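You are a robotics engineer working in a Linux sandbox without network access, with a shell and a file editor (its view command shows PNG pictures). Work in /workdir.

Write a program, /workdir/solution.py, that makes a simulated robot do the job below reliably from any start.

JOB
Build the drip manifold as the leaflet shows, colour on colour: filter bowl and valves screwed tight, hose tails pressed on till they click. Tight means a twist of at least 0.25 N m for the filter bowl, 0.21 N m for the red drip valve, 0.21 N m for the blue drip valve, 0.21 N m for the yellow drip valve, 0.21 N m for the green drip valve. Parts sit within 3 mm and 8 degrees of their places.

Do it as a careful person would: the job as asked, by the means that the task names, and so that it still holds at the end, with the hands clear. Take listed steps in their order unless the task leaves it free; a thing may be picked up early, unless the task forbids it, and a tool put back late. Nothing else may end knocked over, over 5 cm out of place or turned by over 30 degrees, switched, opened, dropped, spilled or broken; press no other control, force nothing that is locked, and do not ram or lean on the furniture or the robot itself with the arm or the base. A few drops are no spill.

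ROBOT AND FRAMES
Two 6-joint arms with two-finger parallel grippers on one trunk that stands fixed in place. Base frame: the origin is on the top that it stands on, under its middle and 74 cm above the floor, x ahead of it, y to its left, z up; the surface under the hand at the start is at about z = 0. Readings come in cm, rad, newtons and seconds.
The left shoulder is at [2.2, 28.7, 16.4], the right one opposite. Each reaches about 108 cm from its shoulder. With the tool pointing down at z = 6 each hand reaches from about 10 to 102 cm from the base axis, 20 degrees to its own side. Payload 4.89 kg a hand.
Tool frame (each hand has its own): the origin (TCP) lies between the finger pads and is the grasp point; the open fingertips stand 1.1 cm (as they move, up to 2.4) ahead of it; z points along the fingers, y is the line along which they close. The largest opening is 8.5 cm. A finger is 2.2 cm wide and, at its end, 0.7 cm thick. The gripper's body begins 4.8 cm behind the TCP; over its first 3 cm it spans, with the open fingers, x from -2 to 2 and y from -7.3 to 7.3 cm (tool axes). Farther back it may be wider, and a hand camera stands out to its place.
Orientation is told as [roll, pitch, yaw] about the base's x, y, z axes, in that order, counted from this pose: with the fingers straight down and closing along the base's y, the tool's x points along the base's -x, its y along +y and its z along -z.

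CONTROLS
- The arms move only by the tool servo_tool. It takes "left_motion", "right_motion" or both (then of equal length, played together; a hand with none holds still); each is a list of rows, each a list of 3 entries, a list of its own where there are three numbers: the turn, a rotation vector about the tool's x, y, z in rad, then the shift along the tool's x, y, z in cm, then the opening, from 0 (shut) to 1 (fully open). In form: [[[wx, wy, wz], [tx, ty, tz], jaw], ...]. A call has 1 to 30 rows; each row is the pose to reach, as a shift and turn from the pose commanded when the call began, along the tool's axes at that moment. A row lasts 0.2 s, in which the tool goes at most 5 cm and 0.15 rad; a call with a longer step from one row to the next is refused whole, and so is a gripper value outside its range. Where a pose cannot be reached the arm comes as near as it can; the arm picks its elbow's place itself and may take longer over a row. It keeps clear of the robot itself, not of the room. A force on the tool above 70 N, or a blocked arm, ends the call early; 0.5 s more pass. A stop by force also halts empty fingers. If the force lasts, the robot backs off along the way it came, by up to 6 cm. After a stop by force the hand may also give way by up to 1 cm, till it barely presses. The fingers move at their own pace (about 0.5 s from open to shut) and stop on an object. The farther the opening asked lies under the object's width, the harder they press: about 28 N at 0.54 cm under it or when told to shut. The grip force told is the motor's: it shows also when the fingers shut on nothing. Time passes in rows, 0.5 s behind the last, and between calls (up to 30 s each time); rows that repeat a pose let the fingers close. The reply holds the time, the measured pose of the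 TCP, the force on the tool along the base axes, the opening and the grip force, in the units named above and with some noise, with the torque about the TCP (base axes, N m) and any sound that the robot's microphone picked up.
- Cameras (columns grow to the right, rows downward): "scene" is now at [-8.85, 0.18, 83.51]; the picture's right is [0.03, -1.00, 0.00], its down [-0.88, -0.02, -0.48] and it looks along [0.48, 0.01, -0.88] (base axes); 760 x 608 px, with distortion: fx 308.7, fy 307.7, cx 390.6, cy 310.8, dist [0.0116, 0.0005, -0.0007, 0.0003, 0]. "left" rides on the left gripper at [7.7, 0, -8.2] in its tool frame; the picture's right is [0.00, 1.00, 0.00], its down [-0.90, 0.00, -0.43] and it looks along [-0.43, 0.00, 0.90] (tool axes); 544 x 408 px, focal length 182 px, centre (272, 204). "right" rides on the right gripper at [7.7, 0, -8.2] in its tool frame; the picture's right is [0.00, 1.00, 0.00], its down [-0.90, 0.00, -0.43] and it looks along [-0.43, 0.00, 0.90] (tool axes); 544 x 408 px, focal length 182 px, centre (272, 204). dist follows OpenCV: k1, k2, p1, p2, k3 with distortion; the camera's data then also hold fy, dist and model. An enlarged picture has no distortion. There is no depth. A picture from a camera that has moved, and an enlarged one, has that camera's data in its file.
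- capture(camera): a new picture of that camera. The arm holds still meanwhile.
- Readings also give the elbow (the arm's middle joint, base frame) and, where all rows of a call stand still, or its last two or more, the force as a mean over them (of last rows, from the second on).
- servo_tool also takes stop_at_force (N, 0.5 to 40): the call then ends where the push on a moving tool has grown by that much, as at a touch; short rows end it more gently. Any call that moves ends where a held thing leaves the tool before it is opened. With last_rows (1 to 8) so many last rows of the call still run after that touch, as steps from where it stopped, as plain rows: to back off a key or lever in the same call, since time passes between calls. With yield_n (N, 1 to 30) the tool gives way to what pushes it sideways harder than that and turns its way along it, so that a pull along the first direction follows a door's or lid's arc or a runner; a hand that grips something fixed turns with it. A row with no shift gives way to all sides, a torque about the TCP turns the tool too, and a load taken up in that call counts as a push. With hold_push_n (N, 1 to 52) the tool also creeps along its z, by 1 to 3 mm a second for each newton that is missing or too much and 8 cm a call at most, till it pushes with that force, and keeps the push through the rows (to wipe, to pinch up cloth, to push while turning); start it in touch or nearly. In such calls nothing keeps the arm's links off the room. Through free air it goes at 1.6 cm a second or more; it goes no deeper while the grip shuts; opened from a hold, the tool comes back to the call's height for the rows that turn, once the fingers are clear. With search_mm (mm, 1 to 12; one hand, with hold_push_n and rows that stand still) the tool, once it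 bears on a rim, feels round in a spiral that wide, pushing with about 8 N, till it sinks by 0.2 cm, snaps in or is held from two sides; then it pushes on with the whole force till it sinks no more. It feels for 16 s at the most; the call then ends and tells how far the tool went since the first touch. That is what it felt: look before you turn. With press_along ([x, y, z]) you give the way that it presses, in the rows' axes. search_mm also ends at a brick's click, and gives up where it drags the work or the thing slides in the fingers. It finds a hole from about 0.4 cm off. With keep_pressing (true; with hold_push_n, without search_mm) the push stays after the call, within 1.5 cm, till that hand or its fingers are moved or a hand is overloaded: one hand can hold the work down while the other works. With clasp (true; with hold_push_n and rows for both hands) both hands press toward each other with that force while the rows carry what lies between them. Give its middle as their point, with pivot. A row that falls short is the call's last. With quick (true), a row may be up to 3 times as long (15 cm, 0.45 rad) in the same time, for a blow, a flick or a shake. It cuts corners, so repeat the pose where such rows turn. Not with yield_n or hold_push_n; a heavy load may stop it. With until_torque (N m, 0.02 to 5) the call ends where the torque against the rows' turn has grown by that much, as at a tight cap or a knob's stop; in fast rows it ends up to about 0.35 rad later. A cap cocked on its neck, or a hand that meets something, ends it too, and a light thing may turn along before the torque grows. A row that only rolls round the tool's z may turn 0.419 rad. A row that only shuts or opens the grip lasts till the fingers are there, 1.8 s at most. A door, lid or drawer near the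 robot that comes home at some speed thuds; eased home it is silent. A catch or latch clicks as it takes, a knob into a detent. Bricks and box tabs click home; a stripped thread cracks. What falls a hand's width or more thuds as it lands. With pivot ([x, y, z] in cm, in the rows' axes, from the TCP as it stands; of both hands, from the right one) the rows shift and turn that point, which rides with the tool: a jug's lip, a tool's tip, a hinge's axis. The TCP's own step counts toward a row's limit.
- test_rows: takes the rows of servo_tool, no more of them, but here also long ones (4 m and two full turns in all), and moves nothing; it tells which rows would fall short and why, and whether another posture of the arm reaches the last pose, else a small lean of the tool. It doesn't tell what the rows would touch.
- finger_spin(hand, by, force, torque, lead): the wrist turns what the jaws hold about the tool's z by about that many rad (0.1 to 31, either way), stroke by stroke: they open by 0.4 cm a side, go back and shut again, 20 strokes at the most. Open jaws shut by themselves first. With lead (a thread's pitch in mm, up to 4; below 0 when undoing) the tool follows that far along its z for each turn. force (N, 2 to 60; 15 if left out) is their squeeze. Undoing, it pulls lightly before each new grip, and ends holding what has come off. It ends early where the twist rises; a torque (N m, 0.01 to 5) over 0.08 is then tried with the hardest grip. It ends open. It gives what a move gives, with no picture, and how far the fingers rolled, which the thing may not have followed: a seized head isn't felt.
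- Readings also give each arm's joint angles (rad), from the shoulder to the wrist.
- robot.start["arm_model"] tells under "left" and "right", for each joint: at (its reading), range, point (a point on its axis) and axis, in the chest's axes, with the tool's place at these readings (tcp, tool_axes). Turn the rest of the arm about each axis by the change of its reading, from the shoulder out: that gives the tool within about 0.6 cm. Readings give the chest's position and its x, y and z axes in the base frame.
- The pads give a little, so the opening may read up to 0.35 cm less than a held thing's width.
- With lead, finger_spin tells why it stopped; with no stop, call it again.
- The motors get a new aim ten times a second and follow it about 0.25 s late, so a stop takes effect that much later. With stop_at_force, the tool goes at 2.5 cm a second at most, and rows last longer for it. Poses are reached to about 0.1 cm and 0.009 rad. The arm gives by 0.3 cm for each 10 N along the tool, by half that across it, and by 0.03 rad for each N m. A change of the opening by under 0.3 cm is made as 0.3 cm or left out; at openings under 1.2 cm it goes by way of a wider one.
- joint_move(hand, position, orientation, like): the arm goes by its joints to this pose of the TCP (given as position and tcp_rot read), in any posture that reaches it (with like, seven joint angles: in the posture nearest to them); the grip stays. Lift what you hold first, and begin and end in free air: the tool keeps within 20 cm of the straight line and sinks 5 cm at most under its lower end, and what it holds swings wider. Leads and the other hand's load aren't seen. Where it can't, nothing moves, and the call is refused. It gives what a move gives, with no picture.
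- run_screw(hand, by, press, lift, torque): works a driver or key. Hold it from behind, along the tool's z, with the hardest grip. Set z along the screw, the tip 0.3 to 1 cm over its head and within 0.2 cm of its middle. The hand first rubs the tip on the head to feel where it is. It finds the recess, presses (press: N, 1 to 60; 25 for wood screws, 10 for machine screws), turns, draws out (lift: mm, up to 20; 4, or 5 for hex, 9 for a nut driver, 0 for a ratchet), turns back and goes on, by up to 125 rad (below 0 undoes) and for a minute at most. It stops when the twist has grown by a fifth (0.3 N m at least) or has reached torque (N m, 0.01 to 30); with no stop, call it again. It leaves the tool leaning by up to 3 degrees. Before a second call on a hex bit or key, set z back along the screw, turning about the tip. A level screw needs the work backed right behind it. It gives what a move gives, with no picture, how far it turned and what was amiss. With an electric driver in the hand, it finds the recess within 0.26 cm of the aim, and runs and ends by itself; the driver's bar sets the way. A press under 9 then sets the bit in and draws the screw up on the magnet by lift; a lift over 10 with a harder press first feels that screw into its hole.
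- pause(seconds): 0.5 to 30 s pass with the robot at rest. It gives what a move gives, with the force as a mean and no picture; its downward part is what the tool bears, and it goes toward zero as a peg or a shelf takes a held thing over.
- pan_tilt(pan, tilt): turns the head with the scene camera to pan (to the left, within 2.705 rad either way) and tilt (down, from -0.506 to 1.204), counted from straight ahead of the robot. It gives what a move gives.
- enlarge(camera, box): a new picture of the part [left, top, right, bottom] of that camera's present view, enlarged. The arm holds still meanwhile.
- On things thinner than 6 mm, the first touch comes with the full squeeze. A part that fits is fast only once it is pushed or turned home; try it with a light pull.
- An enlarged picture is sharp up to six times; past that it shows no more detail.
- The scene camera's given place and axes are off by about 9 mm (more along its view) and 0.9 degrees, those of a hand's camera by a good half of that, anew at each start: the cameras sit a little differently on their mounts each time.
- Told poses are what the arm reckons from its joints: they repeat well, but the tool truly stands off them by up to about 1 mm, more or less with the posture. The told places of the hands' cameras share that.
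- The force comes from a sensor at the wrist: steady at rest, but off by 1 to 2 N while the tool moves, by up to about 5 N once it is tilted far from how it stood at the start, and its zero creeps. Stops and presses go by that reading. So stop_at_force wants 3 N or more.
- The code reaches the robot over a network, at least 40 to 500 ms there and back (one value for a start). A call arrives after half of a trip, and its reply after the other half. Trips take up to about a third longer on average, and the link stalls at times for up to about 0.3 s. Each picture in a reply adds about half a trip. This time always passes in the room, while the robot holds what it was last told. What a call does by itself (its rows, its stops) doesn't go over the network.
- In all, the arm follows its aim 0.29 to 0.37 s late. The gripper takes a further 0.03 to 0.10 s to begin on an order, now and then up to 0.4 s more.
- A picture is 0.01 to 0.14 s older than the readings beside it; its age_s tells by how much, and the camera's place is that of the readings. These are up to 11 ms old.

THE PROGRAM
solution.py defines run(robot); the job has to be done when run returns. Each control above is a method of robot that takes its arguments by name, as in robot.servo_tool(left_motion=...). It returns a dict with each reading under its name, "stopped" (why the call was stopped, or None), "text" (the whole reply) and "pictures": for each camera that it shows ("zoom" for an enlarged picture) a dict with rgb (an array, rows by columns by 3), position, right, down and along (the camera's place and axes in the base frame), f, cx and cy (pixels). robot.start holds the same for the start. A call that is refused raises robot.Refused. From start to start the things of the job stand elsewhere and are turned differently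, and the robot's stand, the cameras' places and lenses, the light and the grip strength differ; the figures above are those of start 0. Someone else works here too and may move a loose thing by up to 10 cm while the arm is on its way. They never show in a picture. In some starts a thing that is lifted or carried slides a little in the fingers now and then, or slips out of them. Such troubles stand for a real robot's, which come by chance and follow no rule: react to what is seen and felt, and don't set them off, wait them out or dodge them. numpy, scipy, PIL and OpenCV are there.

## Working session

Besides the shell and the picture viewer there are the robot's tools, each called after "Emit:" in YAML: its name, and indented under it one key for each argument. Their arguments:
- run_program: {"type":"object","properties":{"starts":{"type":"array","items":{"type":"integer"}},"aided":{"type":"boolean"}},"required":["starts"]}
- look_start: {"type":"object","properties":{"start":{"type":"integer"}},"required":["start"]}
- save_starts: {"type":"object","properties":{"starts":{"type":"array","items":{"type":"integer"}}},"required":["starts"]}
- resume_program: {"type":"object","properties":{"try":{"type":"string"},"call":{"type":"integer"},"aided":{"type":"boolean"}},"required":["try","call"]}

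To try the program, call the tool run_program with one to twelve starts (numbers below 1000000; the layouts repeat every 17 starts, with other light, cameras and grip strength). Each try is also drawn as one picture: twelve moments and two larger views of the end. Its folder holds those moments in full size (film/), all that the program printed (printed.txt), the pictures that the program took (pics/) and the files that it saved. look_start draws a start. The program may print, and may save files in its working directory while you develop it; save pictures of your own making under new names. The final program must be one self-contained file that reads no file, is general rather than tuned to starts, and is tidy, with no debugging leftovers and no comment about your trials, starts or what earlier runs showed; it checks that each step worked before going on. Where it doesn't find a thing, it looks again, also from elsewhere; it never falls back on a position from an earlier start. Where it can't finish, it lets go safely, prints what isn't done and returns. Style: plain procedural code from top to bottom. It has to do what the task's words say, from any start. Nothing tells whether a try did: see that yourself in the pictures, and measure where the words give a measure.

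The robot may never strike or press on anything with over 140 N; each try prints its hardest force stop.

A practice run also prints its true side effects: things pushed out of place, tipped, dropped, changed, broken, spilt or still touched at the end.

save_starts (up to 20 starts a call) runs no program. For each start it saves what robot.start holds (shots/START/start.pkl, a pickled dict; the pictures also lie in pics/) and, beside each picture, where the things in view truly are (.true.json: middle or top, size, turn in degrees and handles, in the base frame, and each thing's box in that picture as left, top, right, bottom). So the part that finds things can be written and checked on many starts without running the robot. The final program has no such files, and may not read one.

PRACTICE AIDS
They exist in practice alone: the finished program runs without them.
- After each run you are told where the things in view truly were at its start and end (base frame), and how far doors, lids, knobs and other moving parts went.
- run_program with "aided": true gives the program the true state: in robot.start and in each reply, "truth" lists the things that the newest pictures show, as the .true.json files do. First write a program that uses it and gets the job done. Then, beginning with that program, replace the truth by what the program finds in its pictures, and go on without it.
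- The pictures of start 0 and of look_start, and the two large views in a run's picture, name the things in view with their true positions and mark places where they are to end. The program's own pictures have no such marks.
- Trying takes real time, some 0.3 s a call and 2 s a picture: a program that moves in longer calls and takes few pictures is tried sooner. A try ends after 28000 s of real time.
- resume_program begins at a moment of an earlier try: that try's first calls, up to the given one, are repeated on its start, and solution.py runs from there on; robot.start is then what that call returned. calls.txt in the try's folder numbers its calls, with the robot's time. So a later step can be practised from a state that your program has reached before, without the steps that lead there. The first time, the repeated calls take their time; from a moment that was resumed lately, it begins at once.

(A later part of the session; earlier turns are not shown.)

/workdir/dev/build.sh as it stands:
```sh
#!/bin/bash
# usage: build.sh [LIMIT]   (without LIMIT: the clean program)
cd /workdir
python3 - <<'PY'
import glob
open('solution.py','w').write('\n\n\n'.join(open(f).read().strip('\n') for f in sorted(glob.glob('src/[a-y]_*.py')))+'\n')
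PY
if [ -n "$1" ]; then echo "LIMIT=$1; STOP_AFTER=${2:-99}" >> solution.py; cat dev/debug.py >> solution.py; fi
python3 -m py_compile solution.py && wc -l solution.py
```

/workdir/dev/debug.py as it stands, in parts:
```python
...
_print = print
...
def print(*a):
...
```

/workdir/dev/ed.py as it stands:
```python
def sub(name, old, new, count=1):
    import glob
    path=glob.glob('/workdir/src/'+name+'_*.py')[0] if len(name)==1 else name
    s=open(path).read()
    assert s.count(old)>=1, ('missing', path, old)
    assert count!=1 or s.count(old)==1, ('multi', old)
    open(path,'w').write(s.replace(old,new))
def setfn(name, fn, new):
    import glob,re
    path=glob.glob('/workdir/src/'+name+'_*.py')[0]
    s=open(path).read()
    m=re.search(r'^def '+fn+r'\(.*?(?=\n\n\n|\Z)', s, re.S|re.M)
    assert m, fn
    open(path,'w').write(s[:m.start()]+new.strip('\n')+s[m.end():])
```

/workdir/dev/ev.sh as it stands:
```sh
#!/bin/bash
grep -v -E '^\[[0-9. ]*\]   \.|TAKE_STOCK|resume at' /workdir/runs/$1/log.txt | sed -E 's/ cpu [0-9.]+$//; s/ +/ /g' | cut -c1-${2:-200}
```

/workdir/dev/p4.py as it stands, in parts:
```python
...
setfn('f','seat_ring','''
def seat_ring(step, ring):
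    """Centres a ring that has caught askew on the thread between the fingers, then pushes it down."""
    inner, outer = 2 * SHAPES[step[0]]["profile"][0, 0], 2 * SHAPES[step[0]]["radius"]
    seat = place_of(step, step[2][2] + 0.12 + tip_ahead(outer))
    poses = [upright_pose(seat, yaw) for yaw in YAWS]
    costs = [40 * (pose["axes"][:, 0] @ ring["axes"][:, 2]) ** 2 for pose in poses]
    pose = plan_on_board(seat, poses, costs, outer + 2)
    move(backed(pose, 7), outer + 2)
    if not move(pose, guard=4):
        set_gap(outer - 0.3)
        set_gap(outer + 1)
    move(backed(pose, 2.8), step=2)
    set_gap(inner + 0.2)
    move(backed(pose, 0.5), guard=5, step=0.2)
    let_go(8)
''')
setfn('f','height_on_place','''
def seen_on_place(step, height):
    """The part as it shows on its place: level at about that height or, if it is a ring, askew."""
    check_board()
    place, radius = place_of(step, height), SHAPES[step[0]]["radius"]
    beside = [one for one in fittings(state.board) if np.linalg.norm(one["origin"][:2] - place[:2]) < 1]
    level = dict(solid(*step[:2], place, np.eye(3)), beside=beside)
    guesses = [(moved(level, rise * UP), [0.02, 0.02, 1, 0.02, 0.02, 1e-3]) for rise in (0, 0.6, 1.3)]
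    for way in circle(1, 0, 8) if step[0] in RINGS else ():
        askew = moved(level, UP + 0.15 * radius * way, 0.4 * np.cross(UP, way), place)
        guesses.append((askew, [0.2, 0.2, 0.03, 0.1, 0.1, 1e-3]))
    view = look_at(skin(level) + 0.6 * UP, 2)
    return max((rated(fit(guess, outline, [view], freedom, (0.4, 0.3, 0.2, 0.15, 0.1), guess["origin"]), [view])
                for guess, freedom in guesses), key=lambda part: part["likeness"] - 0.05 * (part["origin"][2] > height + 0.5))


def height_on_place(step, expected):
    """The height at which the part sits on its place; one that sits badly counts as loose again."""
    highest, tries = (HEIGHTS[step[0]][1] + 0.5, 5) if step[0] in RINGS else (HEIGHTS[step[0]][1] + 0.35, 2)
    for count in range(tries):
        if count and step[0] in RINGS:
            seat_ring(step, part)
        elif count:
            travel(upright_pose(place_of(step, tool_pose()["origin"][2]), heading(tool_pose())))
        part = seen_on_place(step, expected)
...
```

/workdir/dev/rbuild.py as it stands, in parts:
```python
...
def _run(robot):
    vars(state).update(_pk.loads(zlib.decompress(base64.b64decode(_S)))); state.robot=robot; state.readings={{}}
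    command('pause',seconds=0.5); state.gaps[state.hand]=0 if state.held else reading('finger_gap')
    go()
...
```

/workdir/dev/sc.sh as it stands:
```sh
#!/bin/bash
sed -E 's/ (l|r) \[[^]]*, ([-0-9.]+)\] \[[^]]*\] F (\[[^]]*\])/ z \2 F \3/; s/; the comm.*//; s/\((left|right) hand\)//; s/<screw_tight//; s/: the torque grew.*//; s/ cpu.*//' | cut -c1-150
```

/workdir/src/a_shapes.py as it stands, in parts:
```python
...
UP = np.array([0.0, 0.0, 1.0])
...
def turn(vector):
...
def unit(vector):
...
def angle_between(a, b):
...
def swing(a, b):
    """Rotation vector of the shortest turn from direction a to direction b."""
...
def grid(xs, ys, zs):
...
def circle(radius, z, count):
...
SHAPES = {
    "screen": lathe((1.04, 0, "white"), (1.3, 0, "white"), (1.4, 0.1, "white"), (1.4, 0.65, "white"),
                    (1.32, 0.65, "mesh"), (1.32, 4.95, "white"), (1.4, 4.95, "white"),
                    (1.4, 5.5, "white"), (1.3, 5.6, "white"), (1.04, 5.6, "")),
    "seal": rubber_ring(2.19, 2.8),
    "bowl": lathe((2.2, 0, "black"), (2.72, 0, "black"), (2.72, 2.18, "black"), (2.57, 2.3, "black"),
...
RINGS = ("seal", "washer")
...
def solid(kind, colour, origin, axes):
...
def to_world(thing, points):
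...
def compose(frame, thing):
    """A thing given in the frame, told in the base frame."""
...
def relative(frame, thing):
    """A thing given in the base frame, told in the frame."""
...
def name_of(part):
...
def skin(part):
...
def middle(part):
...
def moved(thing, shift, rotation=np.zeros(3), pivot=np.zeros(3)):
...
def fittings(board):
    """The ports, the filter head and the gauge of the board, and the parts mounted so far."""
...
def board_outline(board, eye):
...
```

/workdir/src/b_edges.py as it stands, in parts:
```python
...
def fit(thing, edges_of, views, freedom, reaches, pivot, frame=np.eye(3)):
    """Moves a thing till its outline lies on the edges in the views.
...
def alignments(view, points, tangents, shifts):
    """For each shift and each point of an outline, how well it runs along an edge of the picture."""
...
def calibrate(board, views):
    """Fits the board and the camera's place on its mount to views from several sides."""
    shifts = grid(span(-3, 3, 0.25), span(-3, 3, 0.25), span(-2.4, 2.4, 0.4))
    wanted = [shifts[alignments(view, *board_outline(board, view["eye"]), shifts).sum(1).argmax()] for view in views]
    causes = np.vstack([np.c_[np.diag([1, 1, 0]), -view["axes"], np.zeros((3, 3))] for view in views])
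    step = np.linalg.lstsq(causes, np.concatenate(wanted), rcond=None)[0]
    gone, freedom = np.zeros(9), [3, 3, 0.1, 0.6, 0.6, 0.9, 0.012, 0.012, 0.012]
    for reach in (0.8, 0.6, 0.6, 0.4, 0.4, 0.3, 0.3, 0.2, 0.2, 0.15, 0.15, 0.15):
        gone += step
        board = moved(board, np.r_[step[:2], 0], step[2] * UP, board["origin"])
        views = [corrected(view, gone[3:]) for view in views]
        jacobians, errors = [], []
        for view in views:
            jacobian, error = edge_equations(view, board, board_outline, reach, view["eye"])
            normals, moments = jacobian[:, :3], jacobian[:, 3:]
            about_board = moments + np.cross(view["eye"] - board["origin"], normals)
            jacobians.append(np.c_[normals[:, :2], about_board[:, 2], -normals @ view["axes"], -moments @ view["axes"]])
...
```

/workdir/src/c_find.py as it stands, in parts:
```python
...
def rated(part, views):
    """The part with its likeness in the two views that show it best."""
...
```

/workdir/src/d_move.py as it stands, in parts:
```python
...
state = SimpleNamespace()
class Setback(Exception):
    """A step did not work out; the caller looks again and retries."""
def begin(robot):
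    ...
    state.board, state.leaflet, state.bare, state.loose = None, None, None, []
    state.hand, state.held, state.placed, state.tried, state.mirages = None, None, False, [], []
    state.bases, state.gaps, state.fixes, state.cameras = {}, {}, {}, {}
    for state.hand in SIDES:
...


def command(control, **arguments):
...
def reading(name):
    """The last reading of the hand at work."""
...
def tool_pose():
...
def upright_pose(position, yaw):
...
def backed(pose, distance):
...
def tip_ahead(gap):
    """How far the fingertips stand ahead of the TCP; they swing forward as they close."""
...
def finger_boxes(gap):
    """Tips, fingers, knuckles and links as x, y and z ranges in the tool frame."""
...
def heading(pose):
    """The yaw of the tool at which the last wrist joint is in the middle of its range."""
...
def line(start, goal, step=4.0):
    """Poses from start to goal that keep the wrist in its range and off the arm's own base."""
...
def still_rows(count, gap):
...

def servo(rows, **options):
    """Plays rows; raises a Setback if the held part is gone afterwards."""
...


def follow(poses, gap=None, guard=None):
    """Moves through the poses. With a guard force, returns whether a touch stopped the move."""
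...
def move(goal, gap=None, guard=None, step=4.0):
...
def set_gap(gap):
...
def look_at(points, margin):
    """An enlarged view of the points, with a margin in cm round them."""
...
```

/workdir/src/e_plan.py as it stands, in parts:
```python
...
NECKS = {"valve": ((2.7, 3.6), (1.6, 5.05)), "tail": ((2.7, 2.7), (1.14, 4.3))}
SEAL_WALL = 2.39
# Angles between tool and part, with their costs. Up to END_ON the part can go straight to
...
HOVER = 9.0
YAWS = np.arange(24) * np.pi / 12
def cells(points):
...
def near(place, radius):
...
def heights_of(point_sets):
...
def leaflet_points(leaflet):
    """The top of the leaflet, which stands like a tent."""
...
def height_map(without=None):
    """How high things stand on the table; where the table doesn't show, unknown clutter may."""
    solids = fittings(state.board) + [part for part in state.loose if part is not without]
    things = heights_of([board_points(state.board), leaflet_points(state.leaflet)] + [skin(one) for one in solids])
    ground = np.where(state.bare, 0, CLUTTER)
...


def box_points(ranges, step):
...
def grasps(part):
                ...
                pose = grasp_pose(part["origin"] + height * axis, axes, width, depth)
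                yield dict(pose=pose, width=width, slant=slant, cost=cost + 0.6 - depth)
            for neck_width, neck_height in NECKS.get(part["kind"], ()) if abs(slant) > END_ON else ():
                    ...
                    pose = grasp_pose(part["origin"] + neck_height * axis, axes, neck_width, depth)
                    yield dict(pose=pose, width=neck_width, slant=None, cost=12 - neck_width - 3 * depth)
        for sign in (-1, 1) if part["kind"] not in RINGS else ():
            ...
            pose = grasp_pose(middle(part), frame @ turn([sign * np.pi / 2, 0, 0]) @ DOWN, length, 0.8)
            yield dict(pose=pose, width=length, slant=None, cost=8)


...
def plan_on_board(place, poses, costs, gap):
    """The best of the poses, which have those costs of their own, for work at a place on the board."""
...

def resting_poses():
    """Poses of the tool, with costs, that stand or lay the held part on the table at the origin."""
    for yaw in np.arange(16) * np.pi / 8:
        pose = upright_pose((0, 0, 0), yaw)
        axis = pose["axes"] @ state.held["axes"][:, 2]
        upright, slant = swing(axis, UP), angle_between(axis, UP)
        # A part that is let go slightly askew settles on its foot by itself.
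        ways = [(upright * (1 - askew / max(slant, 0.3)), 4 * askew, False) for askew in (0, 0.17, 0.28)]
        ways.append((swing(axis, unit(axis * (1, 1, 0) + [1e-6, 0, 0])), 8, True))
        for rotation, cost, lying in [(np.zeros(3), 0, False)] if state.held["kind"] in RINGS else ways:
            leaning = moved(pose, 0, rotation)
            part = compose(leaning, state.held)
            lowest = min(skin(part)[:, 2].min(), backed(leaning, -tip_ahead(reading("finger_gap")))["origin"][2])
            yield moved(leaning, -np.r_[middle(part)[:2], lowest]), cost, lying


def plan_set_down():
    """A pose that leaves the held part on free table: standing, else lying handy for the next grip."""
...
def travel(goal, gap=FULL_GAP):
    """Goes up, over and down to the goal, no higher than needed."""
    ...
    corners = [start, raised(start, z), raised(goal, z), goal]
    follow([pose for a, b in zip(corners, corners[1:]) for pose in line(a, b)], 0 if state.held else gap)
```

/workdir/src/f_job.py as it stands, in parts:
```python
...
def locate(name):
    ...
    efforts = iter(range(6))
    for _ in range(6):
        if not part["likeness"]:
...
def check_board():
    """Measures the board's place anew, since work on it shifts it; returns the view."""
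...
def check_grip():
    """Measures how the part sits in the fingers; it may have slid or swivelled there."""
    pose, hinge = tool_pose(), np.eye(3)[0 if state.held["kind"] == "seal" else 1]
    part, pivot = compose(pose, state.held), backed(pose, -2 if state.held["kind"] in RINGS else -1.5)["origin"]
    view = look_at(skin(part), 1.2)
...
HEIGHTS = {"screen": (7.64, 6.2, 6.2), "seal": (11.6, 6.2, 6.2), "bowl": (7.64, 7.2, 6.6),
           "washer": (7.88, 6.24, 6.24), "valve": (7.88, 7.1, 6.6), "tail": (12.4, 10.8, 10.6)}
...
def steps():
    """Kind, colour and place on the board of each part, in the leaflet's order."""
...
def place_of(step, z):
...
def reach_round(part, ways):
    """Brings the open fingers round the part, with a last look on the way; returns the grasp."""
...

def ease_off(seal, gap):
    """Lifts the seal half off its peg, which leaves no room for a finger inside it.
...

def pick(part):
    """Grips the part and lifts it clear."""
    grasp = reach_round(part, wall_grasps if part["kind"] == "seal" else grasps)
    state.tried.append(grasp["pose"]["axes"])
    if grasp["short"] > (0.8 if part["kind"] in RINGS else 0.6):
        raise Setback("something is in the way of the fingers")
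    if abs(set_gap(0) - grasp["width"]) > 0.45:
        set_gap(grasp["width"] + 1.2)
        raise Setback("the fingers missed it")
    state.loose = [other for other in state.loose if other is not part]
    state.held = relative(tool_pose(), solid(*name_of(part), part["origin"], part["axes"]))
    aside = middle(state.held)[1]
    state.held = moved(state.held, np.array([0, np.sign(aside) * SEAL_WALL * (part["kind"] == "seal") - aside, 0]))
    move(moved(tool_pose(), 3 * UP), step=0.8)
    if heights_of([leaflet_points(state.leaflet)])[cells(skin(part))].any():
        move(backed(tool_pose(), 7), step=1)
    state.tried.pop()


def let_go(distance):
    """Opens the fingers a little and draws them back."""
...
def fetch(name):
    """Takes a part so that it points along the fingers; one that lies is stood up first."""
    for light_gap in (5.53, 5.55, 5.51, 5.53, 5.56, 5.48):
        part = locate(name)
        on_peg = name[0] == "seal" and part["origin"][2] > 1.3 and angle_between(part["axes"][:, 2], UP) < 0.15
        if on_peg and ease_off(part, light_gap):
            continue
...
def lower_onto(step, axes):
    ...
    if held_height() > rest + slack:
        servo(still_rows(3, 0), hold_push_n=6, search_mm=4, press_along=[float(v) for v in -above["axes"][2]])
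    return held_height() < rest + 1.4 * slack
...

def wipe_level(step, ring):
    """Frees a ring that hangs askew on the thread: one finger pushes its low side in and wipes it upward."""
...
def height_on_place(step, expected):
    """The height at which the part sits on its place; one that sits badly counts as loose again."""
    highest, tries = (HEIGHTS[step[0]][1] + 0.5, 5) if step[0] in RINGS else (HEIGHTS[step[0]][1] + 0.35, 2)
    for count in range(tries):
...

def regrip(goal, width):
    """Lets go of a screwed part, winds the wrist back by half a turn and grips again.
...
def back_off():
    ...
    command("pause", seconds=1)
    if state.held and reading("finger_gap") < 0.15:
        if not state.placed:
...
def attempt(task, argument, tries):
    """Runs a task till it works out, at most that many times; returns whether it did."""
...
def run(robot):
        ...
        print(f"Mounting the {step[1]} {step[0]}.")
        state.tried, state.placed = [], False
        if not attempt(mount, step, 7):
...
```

```bash
cd /workdir && python3 - <<'EOF'
import sys; sys.path.insert(0,'dev')
from ed import *
sub('b','''    wanted = [shifts[alignments(view, *board_outline(board, view["eye"]), shifts).sum(1).argmax()] for view in views]
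''','''    wanted = []
    for view in views:
        edges = board_outline(board, view["eye"])
        wanted.append(shifts[np.concatenate([alignments(view, *edges, some).sum(1) for some in np.array_split(shifts, 25)]).argmax()])
''')
# feather grip by feel
setfn('f','ease_off','''def ease_off(seal):
    """Lifts the seal half off its peg, which leaves no room for a finger inside it.

    The ring folds up under the least squeeze, so the fingers close only till they feel it.
    Returns False if the fingers find that it lies flat on something instead.
    """
    if reach_round(seal, rim_grasps)["short"] > 0.4:
        move(backed(tool_pose(), HOVER))
        return False
    for gap in 2 * SHAPES["seal"]["radius"] - 0.04 * np.arange(1, 9):
        set_gap(gap + 0.4)
        set_gap(gap)
        if reading("finger_force") > 0.55:
            break
    lifted, heights = backed(tool_pose(), 1), height_map(without=seal)
    way = min(np.outer((1, -1), lifted["axes"][:, 0]), key=lambda way: max(3, heights[near(seal["origin"] + 3 * way, 3)].max()))
    state.tried.append(lifted["axes"])
    follow([lifted, lifted, moved(lifted, 1.1 * way), moved(lifted, 2.2 * way)])
    seal.update(moved(seal, 1.2 * way))
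    let_go(7)
    return True
''')
sub('f','for light_gap in (5.53, 5.55, 5.51, 5.53, 5.56, 5.48):','for _ in range(6):')
sub('f','ease_off(part, light_gap)','ease_off(part)')
s=open('src/f_job.py').read()
a=s.index('def wipe_level'); b=s.index('def regrip')
s=s[:a]+'''def seat_ring(step, ring):
    """Brings down a ring that is stuck on the thread.

    If it hangs askew, one finger pushes its low side in and wipes that upward. Then both fingertips push it home.
    """
    (inner, _), outer = SHAPES[step[0]]["profile"][0], SHAPES[step[0]]["radius"]
    low, wide, narrow = unit(ring["axes"][:, 2] * (1, 1, 0)), 2 * outer + 1.6, 2 * inner + 0.3
    below = place_of(step, step[2][2] - 0.3 + tip_ahead(wide))
    poses = [upright_pose(below, np.arctan2(low[1], low[0]) + yaw) for yaw in YAWS]
    pose = plan_on_board(below, poses, [40 * (pose["axes"][:, 0] @ low) ** 2 for pose in poses], wide)
    travel(backed(pose, 7), wide)
    if angle_between(ring["axes"][:, 2], UP) > 0.3 and not move(pose, guard=4):
        inward = -0.98 * np.sign(pose["axes"][:, 1] @ low) * pose["axes"][:, 1]
        corners = [moved(pose, shift) for shift in (0, inward, inward + 1.8 * UP, 2.8 * UP)]
        follow([one for a, b in zip(corners, corners[1:]) for one in line(a, b, 0.2)], guard=12)
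    pose = dict(pose, origin=place_of(step, step[2][2] + 0.5 + tip_ahead(narrow)))
    move(backed(pose, 2.5))
    set_gap(narrow)
    move(pose, guard=6, step=0.2)
    let_go(8)


def seen_on_place(step, height):
    """The part as it shows on its place: level at about that height or, if it is a ring, askew."""
    check_board()
    place, radius = place_of(step, height), SHAPES[step[0]]["radius"]
    beside = [one for one in fittings(state.board) if np.linalg.norm(one["origin"][:2] - place[:2]) < 1]
    level = dict(solid(*step[:2], place, np.eye(3)), beside=beside)
    guesses = [(moved(level, rise * UP), [0.02, 0.02, 1, 0.02, 0.02, 1e-3]) for rise in (0, 0.6, 1.3)]
    for way in circle(1, 0, 8) if step[0] in RINGS else ():
        askew = moved(level, UP + 0.15 * radius * way, 0.4 * np.cross(UP, way), place)
        guesses.append((askew, [0.2, 0.2, 0.3 if step[0] == "seal" else 0.03, 0.1, 0.1, 1e-3]))
    views = [look_at(skin(level) + 0.6 * UP, 2)]
    for aside in (-7, 7) if step[0] == "seal" else ():
        travel(upright_pose(place + (0, aside, 11), 0))
        command("pause", seconds=0.5)
        views.append(look_at(skin(level) + 0.6 * UP, 2))
    return max((rated(fit(guess, outline, views, freedom, (0.4, 0.3, 0.2, 0.15, 0.1), guess["origin"]), views)
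                for guess, freedom in guesses), key=lambda part: part["likeness"] - 0.05 * (part["origin"][2] > height + 0.5))


def height_on_place(step, expected):
    """The height at which the part sits on its place; one that sits badly counts as loose again."""
    ring = step[0] in RINGS
    for count in range(4 if ring else 2):
        if count and ring:
            seat_ring(step, part)
        elif count:
            travel(upright_pose(place_of(step, tool_pose()["origin"][2]), heading(tool_pose())))
        part = seen_on_place(step, expected)
        shows = part["likeness"] > 0.45
        if shows and part["origin"][2] < HEIGHTS[step[0]][1] + (0.5 if ring else 0.35):
            return part["origin"][2]
    if not (ring and shows):
        state.placed = False
        state.loose.append(dict(part, beside=[], likeness=part["likeness"] * shows))
    raise Setback("it does not sit on its place")


'''+s[b:]
open('src/f_job.py','w').write(s)
EOF
grep -h "SEEN_ON_PLACE" runs/023_start*/log.txt | sed -E 's/.*PLACE [a-z]+ ([a-z]+) mid \[ *[-0-9.]+ +[-0-9.]+ +([-0-9.]+) *\] tilt ([0-9.]+) like ([0-9.]+) .*/\1 \2 \3 \4/' | python3 -c "
import sys,collections,numpy as np
D=collections.defaultdict(list)
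for l in sys.stdin:
    k,z,t,li=l.split(); D[k].append((float(z),float(t),float(li)))
for k,v in D.items():
    v=np.array(v); print(k,len(v),'z',np.sort(v[:,0]).round(2).tolist(),'like',np.sort(v[:,2])[:8])
"
```

```text
screen 11 z [8.92, 8.97, 8.97, 8.98, 8.98, 8.98, 9.0, 9.0, 9.0, 9.0, 9.01] like [0.77 0.77 0.79 0.79 0.8  0.81 0.83 0.83]
seal 24 z [6.15, 6.31, 6.38, 6.45, 6.53, 6.58, 6.65, 6.68, 6.72, 7.36, 7.36, 7.36, 7.36, 7.36, 7.36, 7.36, 7.36, 7.37, 7.37, 7.37, 7.37, 7.37, 7.37, 7.37] like [0.66 0.71 0.72 0.73 0.74 0.75 0.76 0.77]
bowl 18 z [10.11, 10.12, 10.13, 10.13, 10.13, 10.16, 10.17, 10.17, 10.19, 10.71, 10.72, 10.72, 10.74, 10.75, 10.77, 10.77, 10.78, 10.8] like [0.85 0.86 0.88 0.88 0.88 0.89 0.9  0.9 ]
washer 35 z [6.32, 6.34, 6.35, 6.35, 6.35, 6.36, 6.38, 6.44, 6.45, 6.46, 6.46, 6.47, 6.47, 6.48, 6.48, 6.49, 6.5, 6.5, 6.5, 6.51, 6.51, 6.52, 6.52, 6.52, 6.53, 6.53, 6.53, 6.53, 6.54, 6.54, 6.56, 6.58, 6.58, 6.59, 6.61] like [0.82 0.85 0.86 0.87 0.88 0.88 0.89 0.9 ]
valve 64 z [9.32, 9.39, 9.4, 9.4, 9.41, 9.41, 9.41, 9.42, 9.44, 9.45, 9.45, 9.46, 9.46, 9.46, 9.47, 9.47, 9.47, 9.47, 9.48, 9.49, 9.49, 9.49, 9.49, 9.49, 9.5, 9.5, 9.5, 9.51, 9.51, 9.55, 9.56, 9.56, 9.93, 9.94, 9.95, 9.96, 9.97, 9.97, 9.97, 9.97, 9.99, 9.99, 9.99, 9.99, 9.99, 10.0, 10.0, 10.0, 10.0, 10.01, 10.01, 10.01, 10.02, 10.02, 10.02, 10.02, 10.02, 10.03, 10.03, 10.04, 10.04, 10.04, 10.05, 10.07] like [0.78 0.81 0.81 0.82 0.83 0.84 0.84 0.84]
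tail 60 z [13.09, 13.1, 13.1, 13.11, 13.11, 13.11, 13.12, 13.12, 13.12, 13.13, 13.13, 13.13, 13.13, 13.14, 13.14, 13.14, 13.14, 13.15, 13.15, 13.15, 13.15, 13.15, 13.15, 13.15, 13.16, 13.16, 13.16, 13.17, 13.17, 13.17, 13.17, 13.18, 13.18, 13.19, 13.2, 13.2, 13.2, 13.21, 13.21, 13.21, 13.22, 13.22, 13.23, 13.23, 13.23, 13.24, 13.24, 13.26, 13.26, 13.26, 13.27, 13.27, 13.27, 13.3, 13.31, 13.33, 13.33, 13.34, 13.35, 13.35] like [0.79 0.79 0.8  0.81 0.81 0.81 0.82 0.82]
```

```bash
cd /workdir && python3 - <<'EOF'
import sys; sys.path.insert(0,'dev')
from ed import *
sub('f','HEIGHTS[step[0]][1] + (0.5 if ring else 0.35)','HEIGHTS[step[0]][1] + 0.35')
# holding with a given gap
sub('d','''def servo(rows, **options):''','''def fingers_empty():
    return reading("finger_gap") < state.gaps[state.hand] + 0.12


def servo(rows, **options):''')
sub('d','''    if state.held and reading("finger_gap") < 0.15:''','''    if state.held and fingers_empty():''')
sub('f','''    if state.held and reading("finger_gap") < 0.15:''','''    if state.held and fingers_empty():''')
sub('e','0 if state.held else gap)','None if state.held else gap)')
sub('f','servo(still_rows(3, 0), hold_push_n=6','servo(still_rows(3, state.gaps[state.hand]), hold_push_n=6')
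setfn('f','pick','''def pick(part):
    """Grips the part and lifts it clear."""
    grasp = reach_round(part, wall_grasps if part["kind"] == "seal" else grasps)
    state.tried.append(grasp["pose"]["axes"])
    if grasp["short"] > (0.8 if part["kind"] in RINGS else max(grasp["depth"], 0.3)):
        state.bumps += [to_world(tool_pose(), box_points(tip, 0.3)) for tip in finger_boxes(reading("finger_gap"))[::5]]
        raise Setback("something is in the way of the fingers")
    # A hard squeeze makes a washer creep up the pads and flip over.
    if abs(set_gap(grasp["width"] - WASHER_SQUEEZE if part["kind"] == "washer" else 0) - grasp["width"]) > 0.45 or fingers_empty():
        set_gap(grasp["width"] + 1.2)
        raise Setback("the fingers missed it")
    state.loose = [other for other in state.loose if other is not part]
    state.held = relative(tool_pose(), solid(*name_of(part), part["origin"], part["axes"]))
    aside = middle(state.held)[1]
    state.held = moved(state.held, np.array([0, np.sign(aside) * SEAL_WALL * (part["kind"] == "seal") - aside, 0]))
    move(moved(tool_pose(), 3 * UP), step=0.8)
    if heights_of([leaflet_points(state.leaflet)])[cells(skin(part))].any():
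        move(backed(tool_pose(), 7), step=1)
    state.tried, state.bumps = [], []
''')
sub('e','SEAL_WALL = 2.39','SEAL_WALL, WASHER_SQUEEZE = 2.39, 0.33')
sub('e','width=width, slant=slant, cost=cost + 0.6 - depth)','width=width, depth=depth, slant=slant, cost=cost + 0.6 - depth)')
sub('e','width=neck_width, slant=None,','width=neck_width, depth=depth, slant=None,')
sub('e','width=length, slant=None, cost=8)','width=length, depth=0.8, slant=None, cost=8)')
sub('e','''leaflet_points(state.leaflet)] + [skin(one) for one in solids])''','''leaflet_points(state.leaflet), *state.bumps] + [skin(one) for one in solids])''')
sub('d','''    state.hand, state.held, state.placed, state.tried, state.mirages = None, None, False, [], []
''','''    state.hand, state.held, state.placed = None, None, False
    state.tried, state.bumps, state.mirages = [], [], []
''')
sub('f','state.tried, state.placed = [], False','state.tried, state.bumps, state.placed = [], [], False')
# flipped washer
sub('f','''    pose, hinge = tool_pose(), np.eye(3)[0 if state.held["kind"] == "seal" else 1]
''','''    if state.held["kind"] in RINGS and reading("finger_gap") < 0.5:
        state.held.update(origin=np.array([0, -0.18, 1.4]), axes=turn([-np.pi / 2, 0, 0]))
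        return
    pose, hinge = tool_pose(), np.eye(3)[0 if state.held["kind"] == "seal" else 1]
''')
setfn('e','resting_poses','''def resting_poses():
    """Poses of the tool, with costs, that stand or lay the held part on the table at the origin."""
    tips = np.vstack([grid(*ranges) for gap in (0, 1.2) for ranges in finger_boxes(reading("finger_gap") + gap)]) + 0.05 * UP
    for yaw in np.arange(16) * np.pi / 8:
        pose = upright_pose((0, 0, 0), yaw)
        axis = pose["axes"] @ state.held["axes"][:, 2]
        upright, slant = swing(axis, UP), angle_between(axis, UP)
        # A part that is let go slightly askew settles on its foot by itself, a ring from any slant.
        ways = [(upright * (1 - askew / max(slant, 0.3)), 4 * askew, False) for askew in (0, 0.17, 0.28)]
        ways.append((swing(axis, unit(axis * (1, 1, 0) + [1e-6, 0, 0])), 8, True))
        for rotation, cost, lying in [(0.3 * upright, 0, False)] if state.held["kind"] in RINGS else ways:
            leaning = moved(pose, 0, rotation)
            part = compose(leaning, state.held)
            lowest = min(skin(part)[:, 2].min(), to_world(leaning, tips)[:, 2].min())
            drop = skin(part)[:, 2].min() - lowest
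            yield moved(leaning, -np.r_[middle(part)[:2], lowest]), cost + 20 * drop, lying
''')
EOF
grep -h "set_gap<pick\|move<pick\|travel<put_on\|settle<lower_onto" runs/023_start{68,69,70,72,74,76,77,80,83,84}/log.txt | sed -E 's/.* g ([0-9.]+) .*/\1/' | awk '$1<1.5' | tr '\n' ' '; grep -h "CHECK_GRIP orange seal" runs/023_start*/log.txt | sed -E 's/.*like/like/'; grep -n "resume at" runs/023_start72/log.txt
```

```text
0.88 0.88 0.88 0.88 0.88 0.88 0.88 0.88 0.88 0.84 0.84 0.84 0.84 0.84 0.84 0.84 0.84 0.84 0.84 0.84 0.4 0.84 0.84 0.84 0.84 0.0 0.0 0.85 0.85 0.85 0.85 0.85 0.85 0.85 0.85 0.85 0.85 0.85 0.0 0.84 0.84 0.84 0.84 0.88 0.88 0.84 0.84 0.88 0.88 0.88 0.88 like 0.77 ERR [ 0.07  0.02 -0.06] ttilt 2 inhand [-0.12 -2.29  2.83] [ 0.08 -0.22 -0.97] best 0.77 cpu 0.1
like 0.80 ERR [-0.09  0.04 -0.  ] ttilt 1 inhand [-0.04  2.31  2.81] [ 0.02  0.25 -0.97] best 0.80 cpu 0.1
like 0.71 ERR [-0.11  0.02 -0.09] ttilt 5 inhand [-0.04  2.34  2.79] [ 0.03  0.19 -0.98] best 0.73 cpu 0.5
like 0.78 ERR [-0.06 -0.07 -0.13] ttilt 2 inhand [-0.02  2.33  2.91] [ 0.02  0.22 -0.97] best 0.78 cpu 0.1
like 0.79 ERR [-0.07  0.01 -0.1 ] ttilt 4 inhand [-0.12  2.28  2.93] [ 0.06  0.25 -0.97] best 0.79 cpu 0.1
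like 0.71 ERR [-0.12  0.08 -0.14] ttilt 8 inhand [-0.12  2.37  2.72] [ 0.02  0.11 -0.99] best 0.71 cpu 0.3
like 0.77 ERR [-0.02  0.07 -0.02] ttilt 3 inhand [0.01 2.33 2.81] [ 0.03  0.22 -0.98] best 0.77 cpu 0.1
like 0.73 ERR [-0.05  0.09 -0.08] ttilt 7 inhand [-0.08  2.34  2.77] [ 0.02  0.18 -0.98] best 0.73 cpu 0.3
like 0.71 ERR [-0.09  0.13 -0.15] ttilt 10 inhand [-0.07  2.36  2.58] [ 0.01  0.09 -1.  ] best 0.71 cpu 0.3
like 0.77 ERR [-0.1  -0.07 -0.09] ttilt 0 inhand [0.03 2.31 2.89] [ 0.03  0.26 -0.97] best 0.77 cpu 0.1
68:[64 98.7] GET_BEARINGS resume at 64 cpu 20.9
111:[97 157.8] MOUNT resume at 97 cpu 1.8
187:[158 242.8] MOUNT resume at 158 cpu 3.0
274:[232 371.3] MOUNT resume at 232 cpu 2.5
315:[263 416.3] MOUNT resume at 263 cpu 1.5
358:[296 461.5] MOUNT resume at 296 cpu 1.8
401:[329 506.0] MOUNT resume at 329 cpu 1.7
```

```bash
cd /workdir && python3 - <<'EOF'
import sys; sys.path.insert(0,'dev')
from ed import *
sub('f','''        state.held.update(origin=np.array([0, -0.18, 1.4]), axes=turn([-np.pi / 2, 0, 0]))
''','''        # It has flipped over and lies flat between the pads.
        state.held.update(origin=np.array([0, -0.18, 4.5 if state.held["kind"] == "seal" else 1.4]), axes=turn([-np.pi / 2, 0, 0]))
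''')
EOF
cat > dev/r4.py <<'EOF'
def go():
    for step in steps()[len(state.board['mounted']):END]:
        state.tried,state.bumps,state.placed=[],[],False
        _print(attempt(mount,step,7))
EOF
sed -i 's/state.robot=robot; state.readings={{}}/state.robot=robot; state.readings={{}}; state.bumps=[]/' dev/rbuild.py
(cat dev/r4.py; echo END=7) > dev/r5.py; python3 dev/rbuild.py 023_start72 232 dev/r5.py 600
```

```text
1720 solution.py
```

Emit:
resume_program:
  try: "023_start72"
  call: 232
  aided: true

```text
start 72: the program ran to its end; ended at 598 s after 152 calls; force stops 0; side effects: none; picture: runs/025_start72/film.png
truly, at the start (base frame, cm): manifold board middle [32.3, 3.2, 4.0], turned -90.0 degrees; filter seal middle [44.8, 23.5, 1.9], turned -90.0 degrees; filter screen middle [41.6, 36.1, 3.7], turned 14.0 degrees; valve washer middle [36.8, 31.0, 1.9], turned -90.0 degrees; valve washer middle [36.8, 23.5, 1.9], turned -90.0 degrees; valve washer middle [29.8, 31.0, 1.9], turned -90.0 degrees; valve washer middle [29.8, 23.5, 1.9], turned -90.0 degrees; filter bowl middle [49.6, 46.8, 3.9], turned -15.0 degrees; red drip valve middle [38.3, -39.1, 3.8], turned 103.0 degrees; red hose tail middle [28.7, -26.5, 3.4], turned 116.0 degrees; blue drip valve middle [46.5, -2.2, 2.9], turned -163.0 degrees; blue hose tail middle [37.4, -33.0, 3.4], turned -75.0 degrees; yellow drip valve middle [56.6, -39.0, 1.4], turned 58.0 degrees; yellow hose tail middle [38.6, -20.7, 3.4], turned -172.0 degrees; green drip valve middle [44.7, -24.6, 3.8], turned -90.0 degrees; green hose tail middle [55.8, -23.8, 1.3], turned -41.0 degrees
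truly, at the end (base frame, cm): manifold board middle [32.1, 3.1, 4.0], turned -91.0 degrees; filter seal middle [36.8, 9.6, 6.4], turned -82.0 degrees; filter screen middle [36.8, 9.6, 9.0], turned 86.0 degrees; valve washer middle [28.6, -0.2, 6.4], turned 174.0 degrees; valve washer middle [28.6, -6.8, 6.4], turned 180.0 degrees; valve washer middle [28.8, 13.0, 6.4], turned 34.0 degrees; valve washer middle [28.8, 6.5, 6.4], turned -31.0 degrees; filter bowl middle [36.8, 9.6, 10.0], turned 36.0 degrees; red drip valve middle [38.3, -39.1, 3.8], turned 103.0 degrees; red hose tail middle [28.7, -26.5, 3.4], turned 116.0 degrees; blue drip valve middle [46.5, -2.2, 2.9], turned -163.0 degrees; blue hose tail middle [37.4, -33.0, 3.4], turned -75.0 degrees; yellow drip valve middle [56.6, -39.0, 1.4], turned 58.0 degrees; yellow hose tail middle [38.6, -20.7, 3.4], turned -172.0 degrees; green drip valve middle [44.7, -24.6, 3.8], turned -90.0 degrees; green hose tail middle [55.8, -23.8, 1.3], turned -41.0 degrees
True
True
True
True
real 499 cpu 6 pics 30 setbacks 0 mounted 7
```

```bash
cd /workdir && dev/ev.sh 025_start72 | grep -v "BOARD\|PLAN_G\|LOCATE"; grep "set_gap<pick\|travel<put_on\|lower_onto" runs/025_start72/log.txt | dev/sc.sh | cut -c1-170; python3 dev/rbuild.py 023_start72 350 dev/r5.py 600
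```

```text
[19 398.5] PICK inhand [ 0.07 -0. 1.91] [ 0. 0. -1.]
[24 404.0] CHECK_GRIP orange washer mid [28.87 -6.85 13.32] tilt 4.1 like 0.97 ERR [-0.03 -0.05 0.02] ttilt 4 inhand [ 0.07 -0. 1.71] [ 0.01 -0.06 -1. ] best 0.97
[37 424.9] SEEN_ON_PLACE orange washer mid [28.8 -6.9 7.41] tilt 20.2 like 0.86 ERR [ 0.1 -0.2 0.01] ttilt 20
[50 448.9] SEEN_ON_PLACE orange washer mid [28.7 -6.87 6.48] tilt 0.1 like 0.90 ERR [-0. -0.07 0.08] ttilt 0
[69 474.7] PICK inhand [-0.03 -0. 1.98] [ 0. 0. -1.]
[74 480.1] CHECK_GRIP orange washer mid [28.7 -0.15 13.34] tilt 7.7 like 0.94 ERR [ 0.1 -0.05 0.04] ttilt 8 inhand [-0. -0. 1.66] [ 0.01 0.14 -0.99] best 0.94
[84 503.4] SEEN_ON_PLACE orange washer mid [28.73 -0.27 6.41] tilt 0.2 like 0.85 ERR [ 0.13 -0.07 0.01] ttilt 0
[102 529.2] PICK inhand [-0.07 0. 1.93] [-0. -0. -1.]
[107 533.7] CHECK_GRIP orange washer mid [28.79 6.06 13.33] tilt 3.5 like 0.93 ERR [-0.01 -0.14 0.03] ttilt 3 inhand [ 0.11 -0.06 1.62] [ 0.02 0.05 -1. ] best 0.93
[116 546.5] SEEN_ON_PLACE orange washer mid [28.82 6.33 6.47] tilt 0.1 like 0.96 ERR [ 0.02 -0.17 0.07] ttilt 0
[135 572.5] PICK inhand [ 0.01 -0. 1.89] [-0. 0. -1.]
[140 578.2] CHECK_GRIP orange washer mid [28.99 12.8 13.36] tilt 2.6 like 0.97 ERR [ 0.09 -0.1 -0.04] ttilt 3 inhand [0.13 0.04 1.59] [ 0.01 -0.05 -1. ] best 0.97
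[152 597.1] SEEN_ON_PLACE orange washer mid [28.93 12.93 6.45] tilt 0.4 like 0.91 ERR [ 0.13 -0.07 0.05] ttilt 0
[18 396.9]   . set_gap<pick<fetch z 3.66 F [0.2, -0.4, 0.2] Tz 0.01 g 3.28 7.4 j6 0.161
[21 402.9]   . travel<put_on z 14.85 F [1.0, 0.0, 0.2] Tz 0.01 g 3.28 7.7 j6 -0.695
[26 407.6]   . move<lower_onto<put_on z 10.16 F [0.3, -0.1, 1.1] Tz 0.02 g 3.28 7.7 j6 -0.723
[27 408.8]   . settle<lower_onto<put_on z 10.16 F [-0.1, -0.2, 1.0] Tz 0.02 g 3.28 7.9 j6 -0.723
[28 409.8]   . move<settle<lower_onto z 10.14 F [0.2, -0.2, 0.2] Tz 0.02 g 3.28 7.4 j6 -0.717
[29 410.9]   . settle<lower_onto<put_on z 10.15 F [0.3, -0.5, 0.4] Tz 0.01 g 3.28 7.3 j6 -0.719
[30 411.9]   . move<settle<lower_onto z 10.24 F [-0.3, 0.1, 0.2] Tz 0.01 g 3.28 8.0 j6 -0.716
[31 414.8]   . move<lower_onto<put_on z 9.02 F [0.7, 0.0, 1.3] Tz 0.02 g 3.28 7.4 j6 -0.716 stopped in row 11 : the force on the tool changed by as mu
[32 420.8]   . lower_onto<put_on z 8.57 F [1.0, -0.8, 0.3] Tz 0.03 g 3.28 7.3 j6 -0.721 the left tool went since the first touch: [-0.03, -0.02, -0.45
[68 473.1]   . set_gap<pick<fetch z 3.63 F [0.4, -0.5, 0.4] Tz 0.01 g 3.28 8.5 j6 -0.073
[71 478.9]   . travel<put_on z 14.81 F [0.2, -0.1, 0.7] Tz 0.02 g 3.28 8.8 j6 -0.785
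[76 483.7]   . move<lower_onto<put_on z 10.13 F [1.1, -0.2, 0.4] Tz 0.02 g 3.28 9.0 j6 -0.735
[77 484.8]   . settle<lower_onto<put_on z 10.13 F [1.1, -0.1, 0.7] Tz 0.01 g 3.28 9.3 j6 -0.735
[78 487.7]   . move<lower_onto<put_on z 8.79 F [1.1, -0.9, 1.6] Tz 0.02 g 3.28 9.2 j6 -0.735 stopped in row 11 : the force on the tool changed by as m
[79 499.5]   . lower_onto<put_on z 8.2 F [2.1, -1.9, -0.3] Tz 0.02 g 3.28 8.9 j6 -0.754 the left tool went since the first touch: [-0.18, -0.09, -0.58
[101 527.6]   . set_gap<pick<fetch z 3.53 F [0.1, -0.2, 1.0] Tz 0.02 g 3.28 10.0 j6 0.195
[104 532.6]   . travel<put_on z 14.77 F [0.3, -0.3, 0.4] Tz 0.0 g 3.28 8.8 j6 1.724
[109 537.3]   . move<lower_onto<put_on z 10.1 F [0.7, -0.3, 0.3] Tz 0.02 g 3.28 9.2 j6 1.698
[110 538.5]   . settle<lower_onto<put_on z 10.11 F [0.7, -0.3, 0.6] Tz 0.02 g 3.28 9.7 j6 1.698
[111 542.6]   . move<lower_onto<put_on z 7.85 F [0.0, -0.2, 1.4] Tz 0.02 g 3.28 9.7 j6 1.686 stopped in row 17 : the force on the tool changed by as m
[134 570.9]   . set_gap<pick<fetch z 3.55 F [1.0, -0.7, 0.7] Tz 0.01 g 3.28 6.3 j6 -0.101
[137 577.1]   . travel<put_on z 14.77 F [0.5, -0.1, 0.4] Tz 0.0 g 3.28 8.7 j6 2.613
[142 581.8]   . move<lower_onto<put_on z 10.13 F [1.0, -0.5, 0.6] Tz 0.01 g 3.28 8.2 j6 2.637
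[143 583.0]   . settle<lower_onto<put_on z 10.14 F [1.1, -0.2, 0.8] Tz 0.01 g 3.28 7.9 j6 2.637
[144 583.9]   . move<settle<lower_onto z 10.03 F [0.8, -0.5, 1.0] Tz 0.01 g 3.28 7.8 j6 2.637
[145 585.1]   . settle<lower_onto<put_on z 10.04 F [0.6, -0.4, 0.8] Tz 0.01 g 3.28 8.8 j6 2.637
[146 587.3]   . move<lower_onto<put_on z 9.24 F [0.2, -0.5, -0.1] Tz 0.01 g 3.28 8.2 j6 2.635 stopped in row 8 : the force on the tool changed by as m
[147 593.0]   . lower_onto<put_on z 7.64 F [0.8, -0.8, 1.1] Tz 0.02 g 3.28 8.4 j6 2.642 the left tool went since the first touch: [-0.05, 0.0, -0.82] 
1720 solution.py
```

Emit:
resume_program:
  try: "023_start72"
  call: 350
  aided: true

```text
start 72: the program ran to its end; ended at 596 s after 42 calls; force stops 0; side effects: none; picture: runs/026_start72/film.png
truly, at the start (base frame, cm): manifold board middle [32.3, 3.2, 4.0], turned -90.0 degrees; filter seal middle [44.8, 23.5, 1.9], turned -90.0 degrees; filter screen middle [41.6, 36.1, 3.7], turned 14.0 degrees; valve washer middle [36.8, 31.0, 1.9], turned -90.0 degrees; valve washer middle [36.8, 23.5, 1.9], turned -90.0 degrees; valve washer middle [29.8, 31.0, 1.9], turned -90.0 degrees; valve washer middle [29.8, 23.5, 1.9], turned -90.0 degrees; filter bowl middle [49.6, 46.8, 3.9], turned -15.0 degrees; red drip valve middle [38.3, -39.1, 3.8], turned 103.0 degrees; red hose tail middle [28.7, -26.5, 3.4], turned 116.0 degrees; blue drip valve middle [46.5, -2.2, 2.9], turned -163.0 degrees; blue hose tail middle [37.4, -33.0, 3.4], turned -75.0 degrees; yellow drip valve middle [56.6, -39.0, 1.4], turned 58.0 degrees; yellow hose tail middle [38.6, -20.7, 3.4], turned -172.0 degrees; green drip valve middle [44.7, -24.6, 3.8], turned -90.0 degrees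; green hose tail middle [55.8, -23.8, 1.3], turned -41.0 degrees
truly, at the end (base frame, cm): manifold board middle [32.2, 3.1, 4.0], turned -91.0 degrees; filter seal middle [36.9, 9.7, 6.4], turned -81.0 degrees; valve washer middle [28.8, -0.2, 6.4], turned -180.0 degrees; valve washer middle [28.8, -6.8, 6.4], turned 180.0 degrees; valve washer middle [29.0, 13.1, 6.4], turned 29.0 degrees; valve washer middle [29.0, 6.4, 6.4], turned -30.0 degrees; filter bowl middle [36.9, 9.7, 10.0], turned 37.0 degrees; red drip valve middle [38.3, -39.1, 3.8], turned 103.0 degrees; red hose tail middle [28.7, -26.5, 3.4], turned 116.0 degrees; blue drip valve middle [46.5, -2.2, 2.9], turned -163.0 degrees; blue hose tail middle [37.4, -33.0, 3.4], turned -75.0 degrees; yellow drip valve middle [56.6, -39.0, 1.4], turned 58.0 degrees; yellow hose tail middle [38.6, -20.7, 3.4], turned -172.0 degrees; green drip valve middle [44.7, -24.6, 3.8], turned -90.0 degrees; green hose tail middle [55.8, -23.8, 1.3], turned -41.0 degrees; filter parts board middle [33.3, 32.0, 1.1], turned -90.0 degrees
True
real 151 cpu 2 pics 8 setbacks 0 mounted 7
```

```bash
cd /workdir && dev/ev.sh 026_start72 | grep -v "BOARD"; grep "set_gap<pick\|travel<put_on\|lower_onto" runs/026_start72/log.txt | dev/sc.sh | cut -c1-170
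```

```text
[2 537.1] CHECK_GRIP orange washer mid [29. 12.89 13.34] tilt 10.4 like 0.97 ERR [ 0.1 -0.11 -0.06] ttilt 11 inhand [ 0.09 -0.02 1.62] [ 0.02 0.18 -0.98] best 0.97
[3 537.1] PLAN_SET_DOWN at [59.1 32.9 2.5] lean [0.06 0.01 0. ] part tilt 0.13
[14 557.3] LOCATE orange washer mid [59.19 32.74 0.28] tilt 0.0 like 0.75 ERR [ 0.09 -0.06 0.08] ttilt 0
[15 557.3] PLAN_GRASP slant 0 w 3.3 cost 0.0 at [59.19 32.74 2.03] lean [ 0. -0. 0.] twist -0.07
[28 576.3] PICK inhand [-0.01 0. 2.3 ] [ 0.01 -0. -1. ]
[33 582.3] CHECK_GRIP orange washer mid [29.1 12.75 13.04] tilt 3.7 like 0.98 ERR [ 0.1 -0.15 -0.06] ttilt 4 inhand [0.09 0.02 2.23] [ 0.03 0.06 -1. ] best 0.98
[42 595.7] SEEN_ON_PLACE orange washer mid [29.02 12.96 6.51] tilt 0.1 like 0.84 ERR [ 0.02 -0.14 0.11] ttilt 0
[27 574.8]   . set_gap<pick<fetch z 2.4 F [0.6, -0.2, 1.4] Tz 0.01 g 3.32 10.2 j6 -0.08
[30 581.1]   . travel<put_on z 15.13 F [0.4, -0.6, 0.2] Tz 0.01 g 3.32 9.7 j6 2.62
[35 585.9]   . move<lower_onto<put_on z 10.71 F [0.4, -0.6, 0.7] Tz 0.0 g 3.32 10.1 j6 2.564
[36 587.1]   . settle<lower_onto<put_on z 10.72 F [0.0, -0.2, 0.3] Tz 0.01 g 3.32 9.8 j6 2.564
[37 591.6]   . move<lower_onto<put_on z 8.39 F [0.5, -0.2, 0.4] Tz 0.0 g 3.32 10.0 j6 2.562 stopped in row 19 : the force on the tool changed by as mu
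```

```bash
cd /workdir && python3 - <<'EOF'
import sys; sys.path.insert(0,'dev')
from ed import *
sub('d','''def fingers_empty():
    return reading("finger_gap") < state.gaps[state.hand] + 0.12
''','''def fingers_empty():
    return reading("finger_gap") < 0.15
''')
sub('e','None if state.held else gap)','0 if state.held else gap)')
sub('f','servo(still_rows(3, state.gaps[state.hand]), hold_push_n=6','servo(still_rows(3, 0), hold_push_n=6')
sub('f','''    # A hard squeeze makes a washer creep up the pads and flip over.
    if abs(set_gap(grasp["width"] - WASHER_SQUEEZE if part["kind"] == "washer" else 0) - grasp["width"]) > 0.45 or fingers_empty():
''','''    if abs(set_gap(0) - grasp["width"]) > 0.45:
''')
sub('e','SEAL_WALL, WASHER_SQUEEZE = 2.39, 0.33','SEAL_WALL = 2.39')
EOF
cat > dev/r6.py <<'EOF'
def go():
    for k in range(8):
        command('pause',seconds=5); check_grip(); _print(reading('finger_gap'),state.held['origin'],state.held['axes'][:,2])
        if reading('finger_gap')<1: break
    step=steps()[6]
    if reading('finger_gap')>1:
        p=tool_pose(); n=compose(p,state.held)['axes'][:,2]; s=-np.sign(n@p['axes'][:,1])
        q=moved(p,s*1.9*p['axes'][:,1]); move(q); move(moved(q,-7*UP),guard=25,step=0.5); _print(reading('finger_gap'))
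        move(p)
    state.tried,state.bumps,state.placed=[],[],False
    _print(attempt(mount,step,7))
EOF
python3 dev/rbuild.py 023_start72 350 dev/r6.py 600
```

```text
1719 solution.py
```

Emit:
resume_program:
  try: "023_start72"
  call: 350
  aided: true

```text
start 72: the program ran to its end; ended at 650 s after 61 calls; force stops 0; side effects: none; picture: runs/027_start72/film.png
truly, at the start (base frame, cm): manifold board middle [32.3, 3.2, 4.0], turned -90.0 degrees; filter seal middle [44.8, 23.5, 1.9], turned -90.0 degrees; filter screen middle [41.6, 36.1, 3.7], turned 14.0 degrees; valve washer middle [36.8, 31.0, 1.9], turned -90.0 degrees; valve washer middle [36.8, 23.5, 1.9], turned -90.0 degrees; valve washer middle [29.8, 31.0, 1.9], turned -90.0 degrees; valve washer middle [29.8, 23.5, 1.9], turned -90.0 degrees; filter bowl middle [49.6, 46.8, 3.9], turned -15.0 degrees; red drip valve middle [38.3, -39.1, 3.8], turned 103.0 degrees; red hose tail middle [28.7, -26.5, 3.4], turned 116.0 degrees; blue drip valve middle [46.5, -2.2, 2.9], turned -163.0 degrees; blue hose tail middle [37.4, -33.0, 3.4], turned -75.0 degrees; yellow drip valve middle [56.6, -39.0, 1.4], turned 58.0 degrees; yellow hose tail middle [38.6, -20.7, 3.4], turned -172.0 degrees; green drip valve middle [44.7, -24.6, 3.8], turned -90.0 degrees; green hose tail middle [55.8, -23.8, 1.3], turned -41.0 degrees
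truly, at the end (base frame, cm): manifold board middle [32.2, 3.1, 4.0], turned -91.0 degrees; filter seal middle [36.9, 9.7, 6.4], turned -81.0 degrees; valve washer middle [28.8, -0.2, 6.4], turned -180.0 degrees; valve washer middle [28.8, -6.8, 6.4], turned 180.0 degrees; valve washer middle [29.0, 13.1, 6.4], turned 6.0 degrees; valve washer middle [29.0, 6.4, 6.4], turned -30.0 degrees; filter bowl middle [36.9, 9.7, 10.0], turned 37.0 degrees; red drip valve middle [38.3, -39.1, 3.8], turned 103.0 degrees; red hose tail middle [28.7, -26.5, 3.4], turned 116.0 degrees; blue drip valve middle [46.5, -2.2, 2.9], turned -163.0 degrees; blue hose tail middle [37.4, -33.0, 3.4], turned -75.0 degrees; yellow drip valve middle [56.6, -39.0, 1.4], turned 58.0 degrees; yellow hose tail middle [38.6, -20.7, 3.4], turned -172.0 degrees; green drip valve middle [44.7, -24.6, 3.8], turned -90.0 degrees; green hose tail middle [55.8, -23.8, 1.3], turned -41.0 degrees; filter parts board middle [33.3, 32.0, 1.1], turned -90.0 degrees
3.28 [ 0.12 -0.02  1.57] [ 0.02  0.18 -0.98]
3.28 [ 0.13 -0.03  1.55] [ 0.02  0.19 -0.98]
3.28 [ 0.13 -0.02  1.55] [ 0.02  0.19 -0.98]
3.28 [ 0.13 -0.02  1.55] [ 0.02  0.19 -0.98]
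3.28 [ 0.13 -0.02  1.55] [ 0.02  0.19 -0.98]
3.28 [ 0.14 -0.02  1.55] [ 0.02  0.19 -0.98]
3.28 [ 0.13 -0.02  1.54] [ 0.02  0.19 -0.98]
3.28 [ 0.13 -0.02  1.55] [ 0.02  0.19 -0.98]
3.28
True
real 96 cpu 2 pics 16 setbacks 0 mounted 7
```

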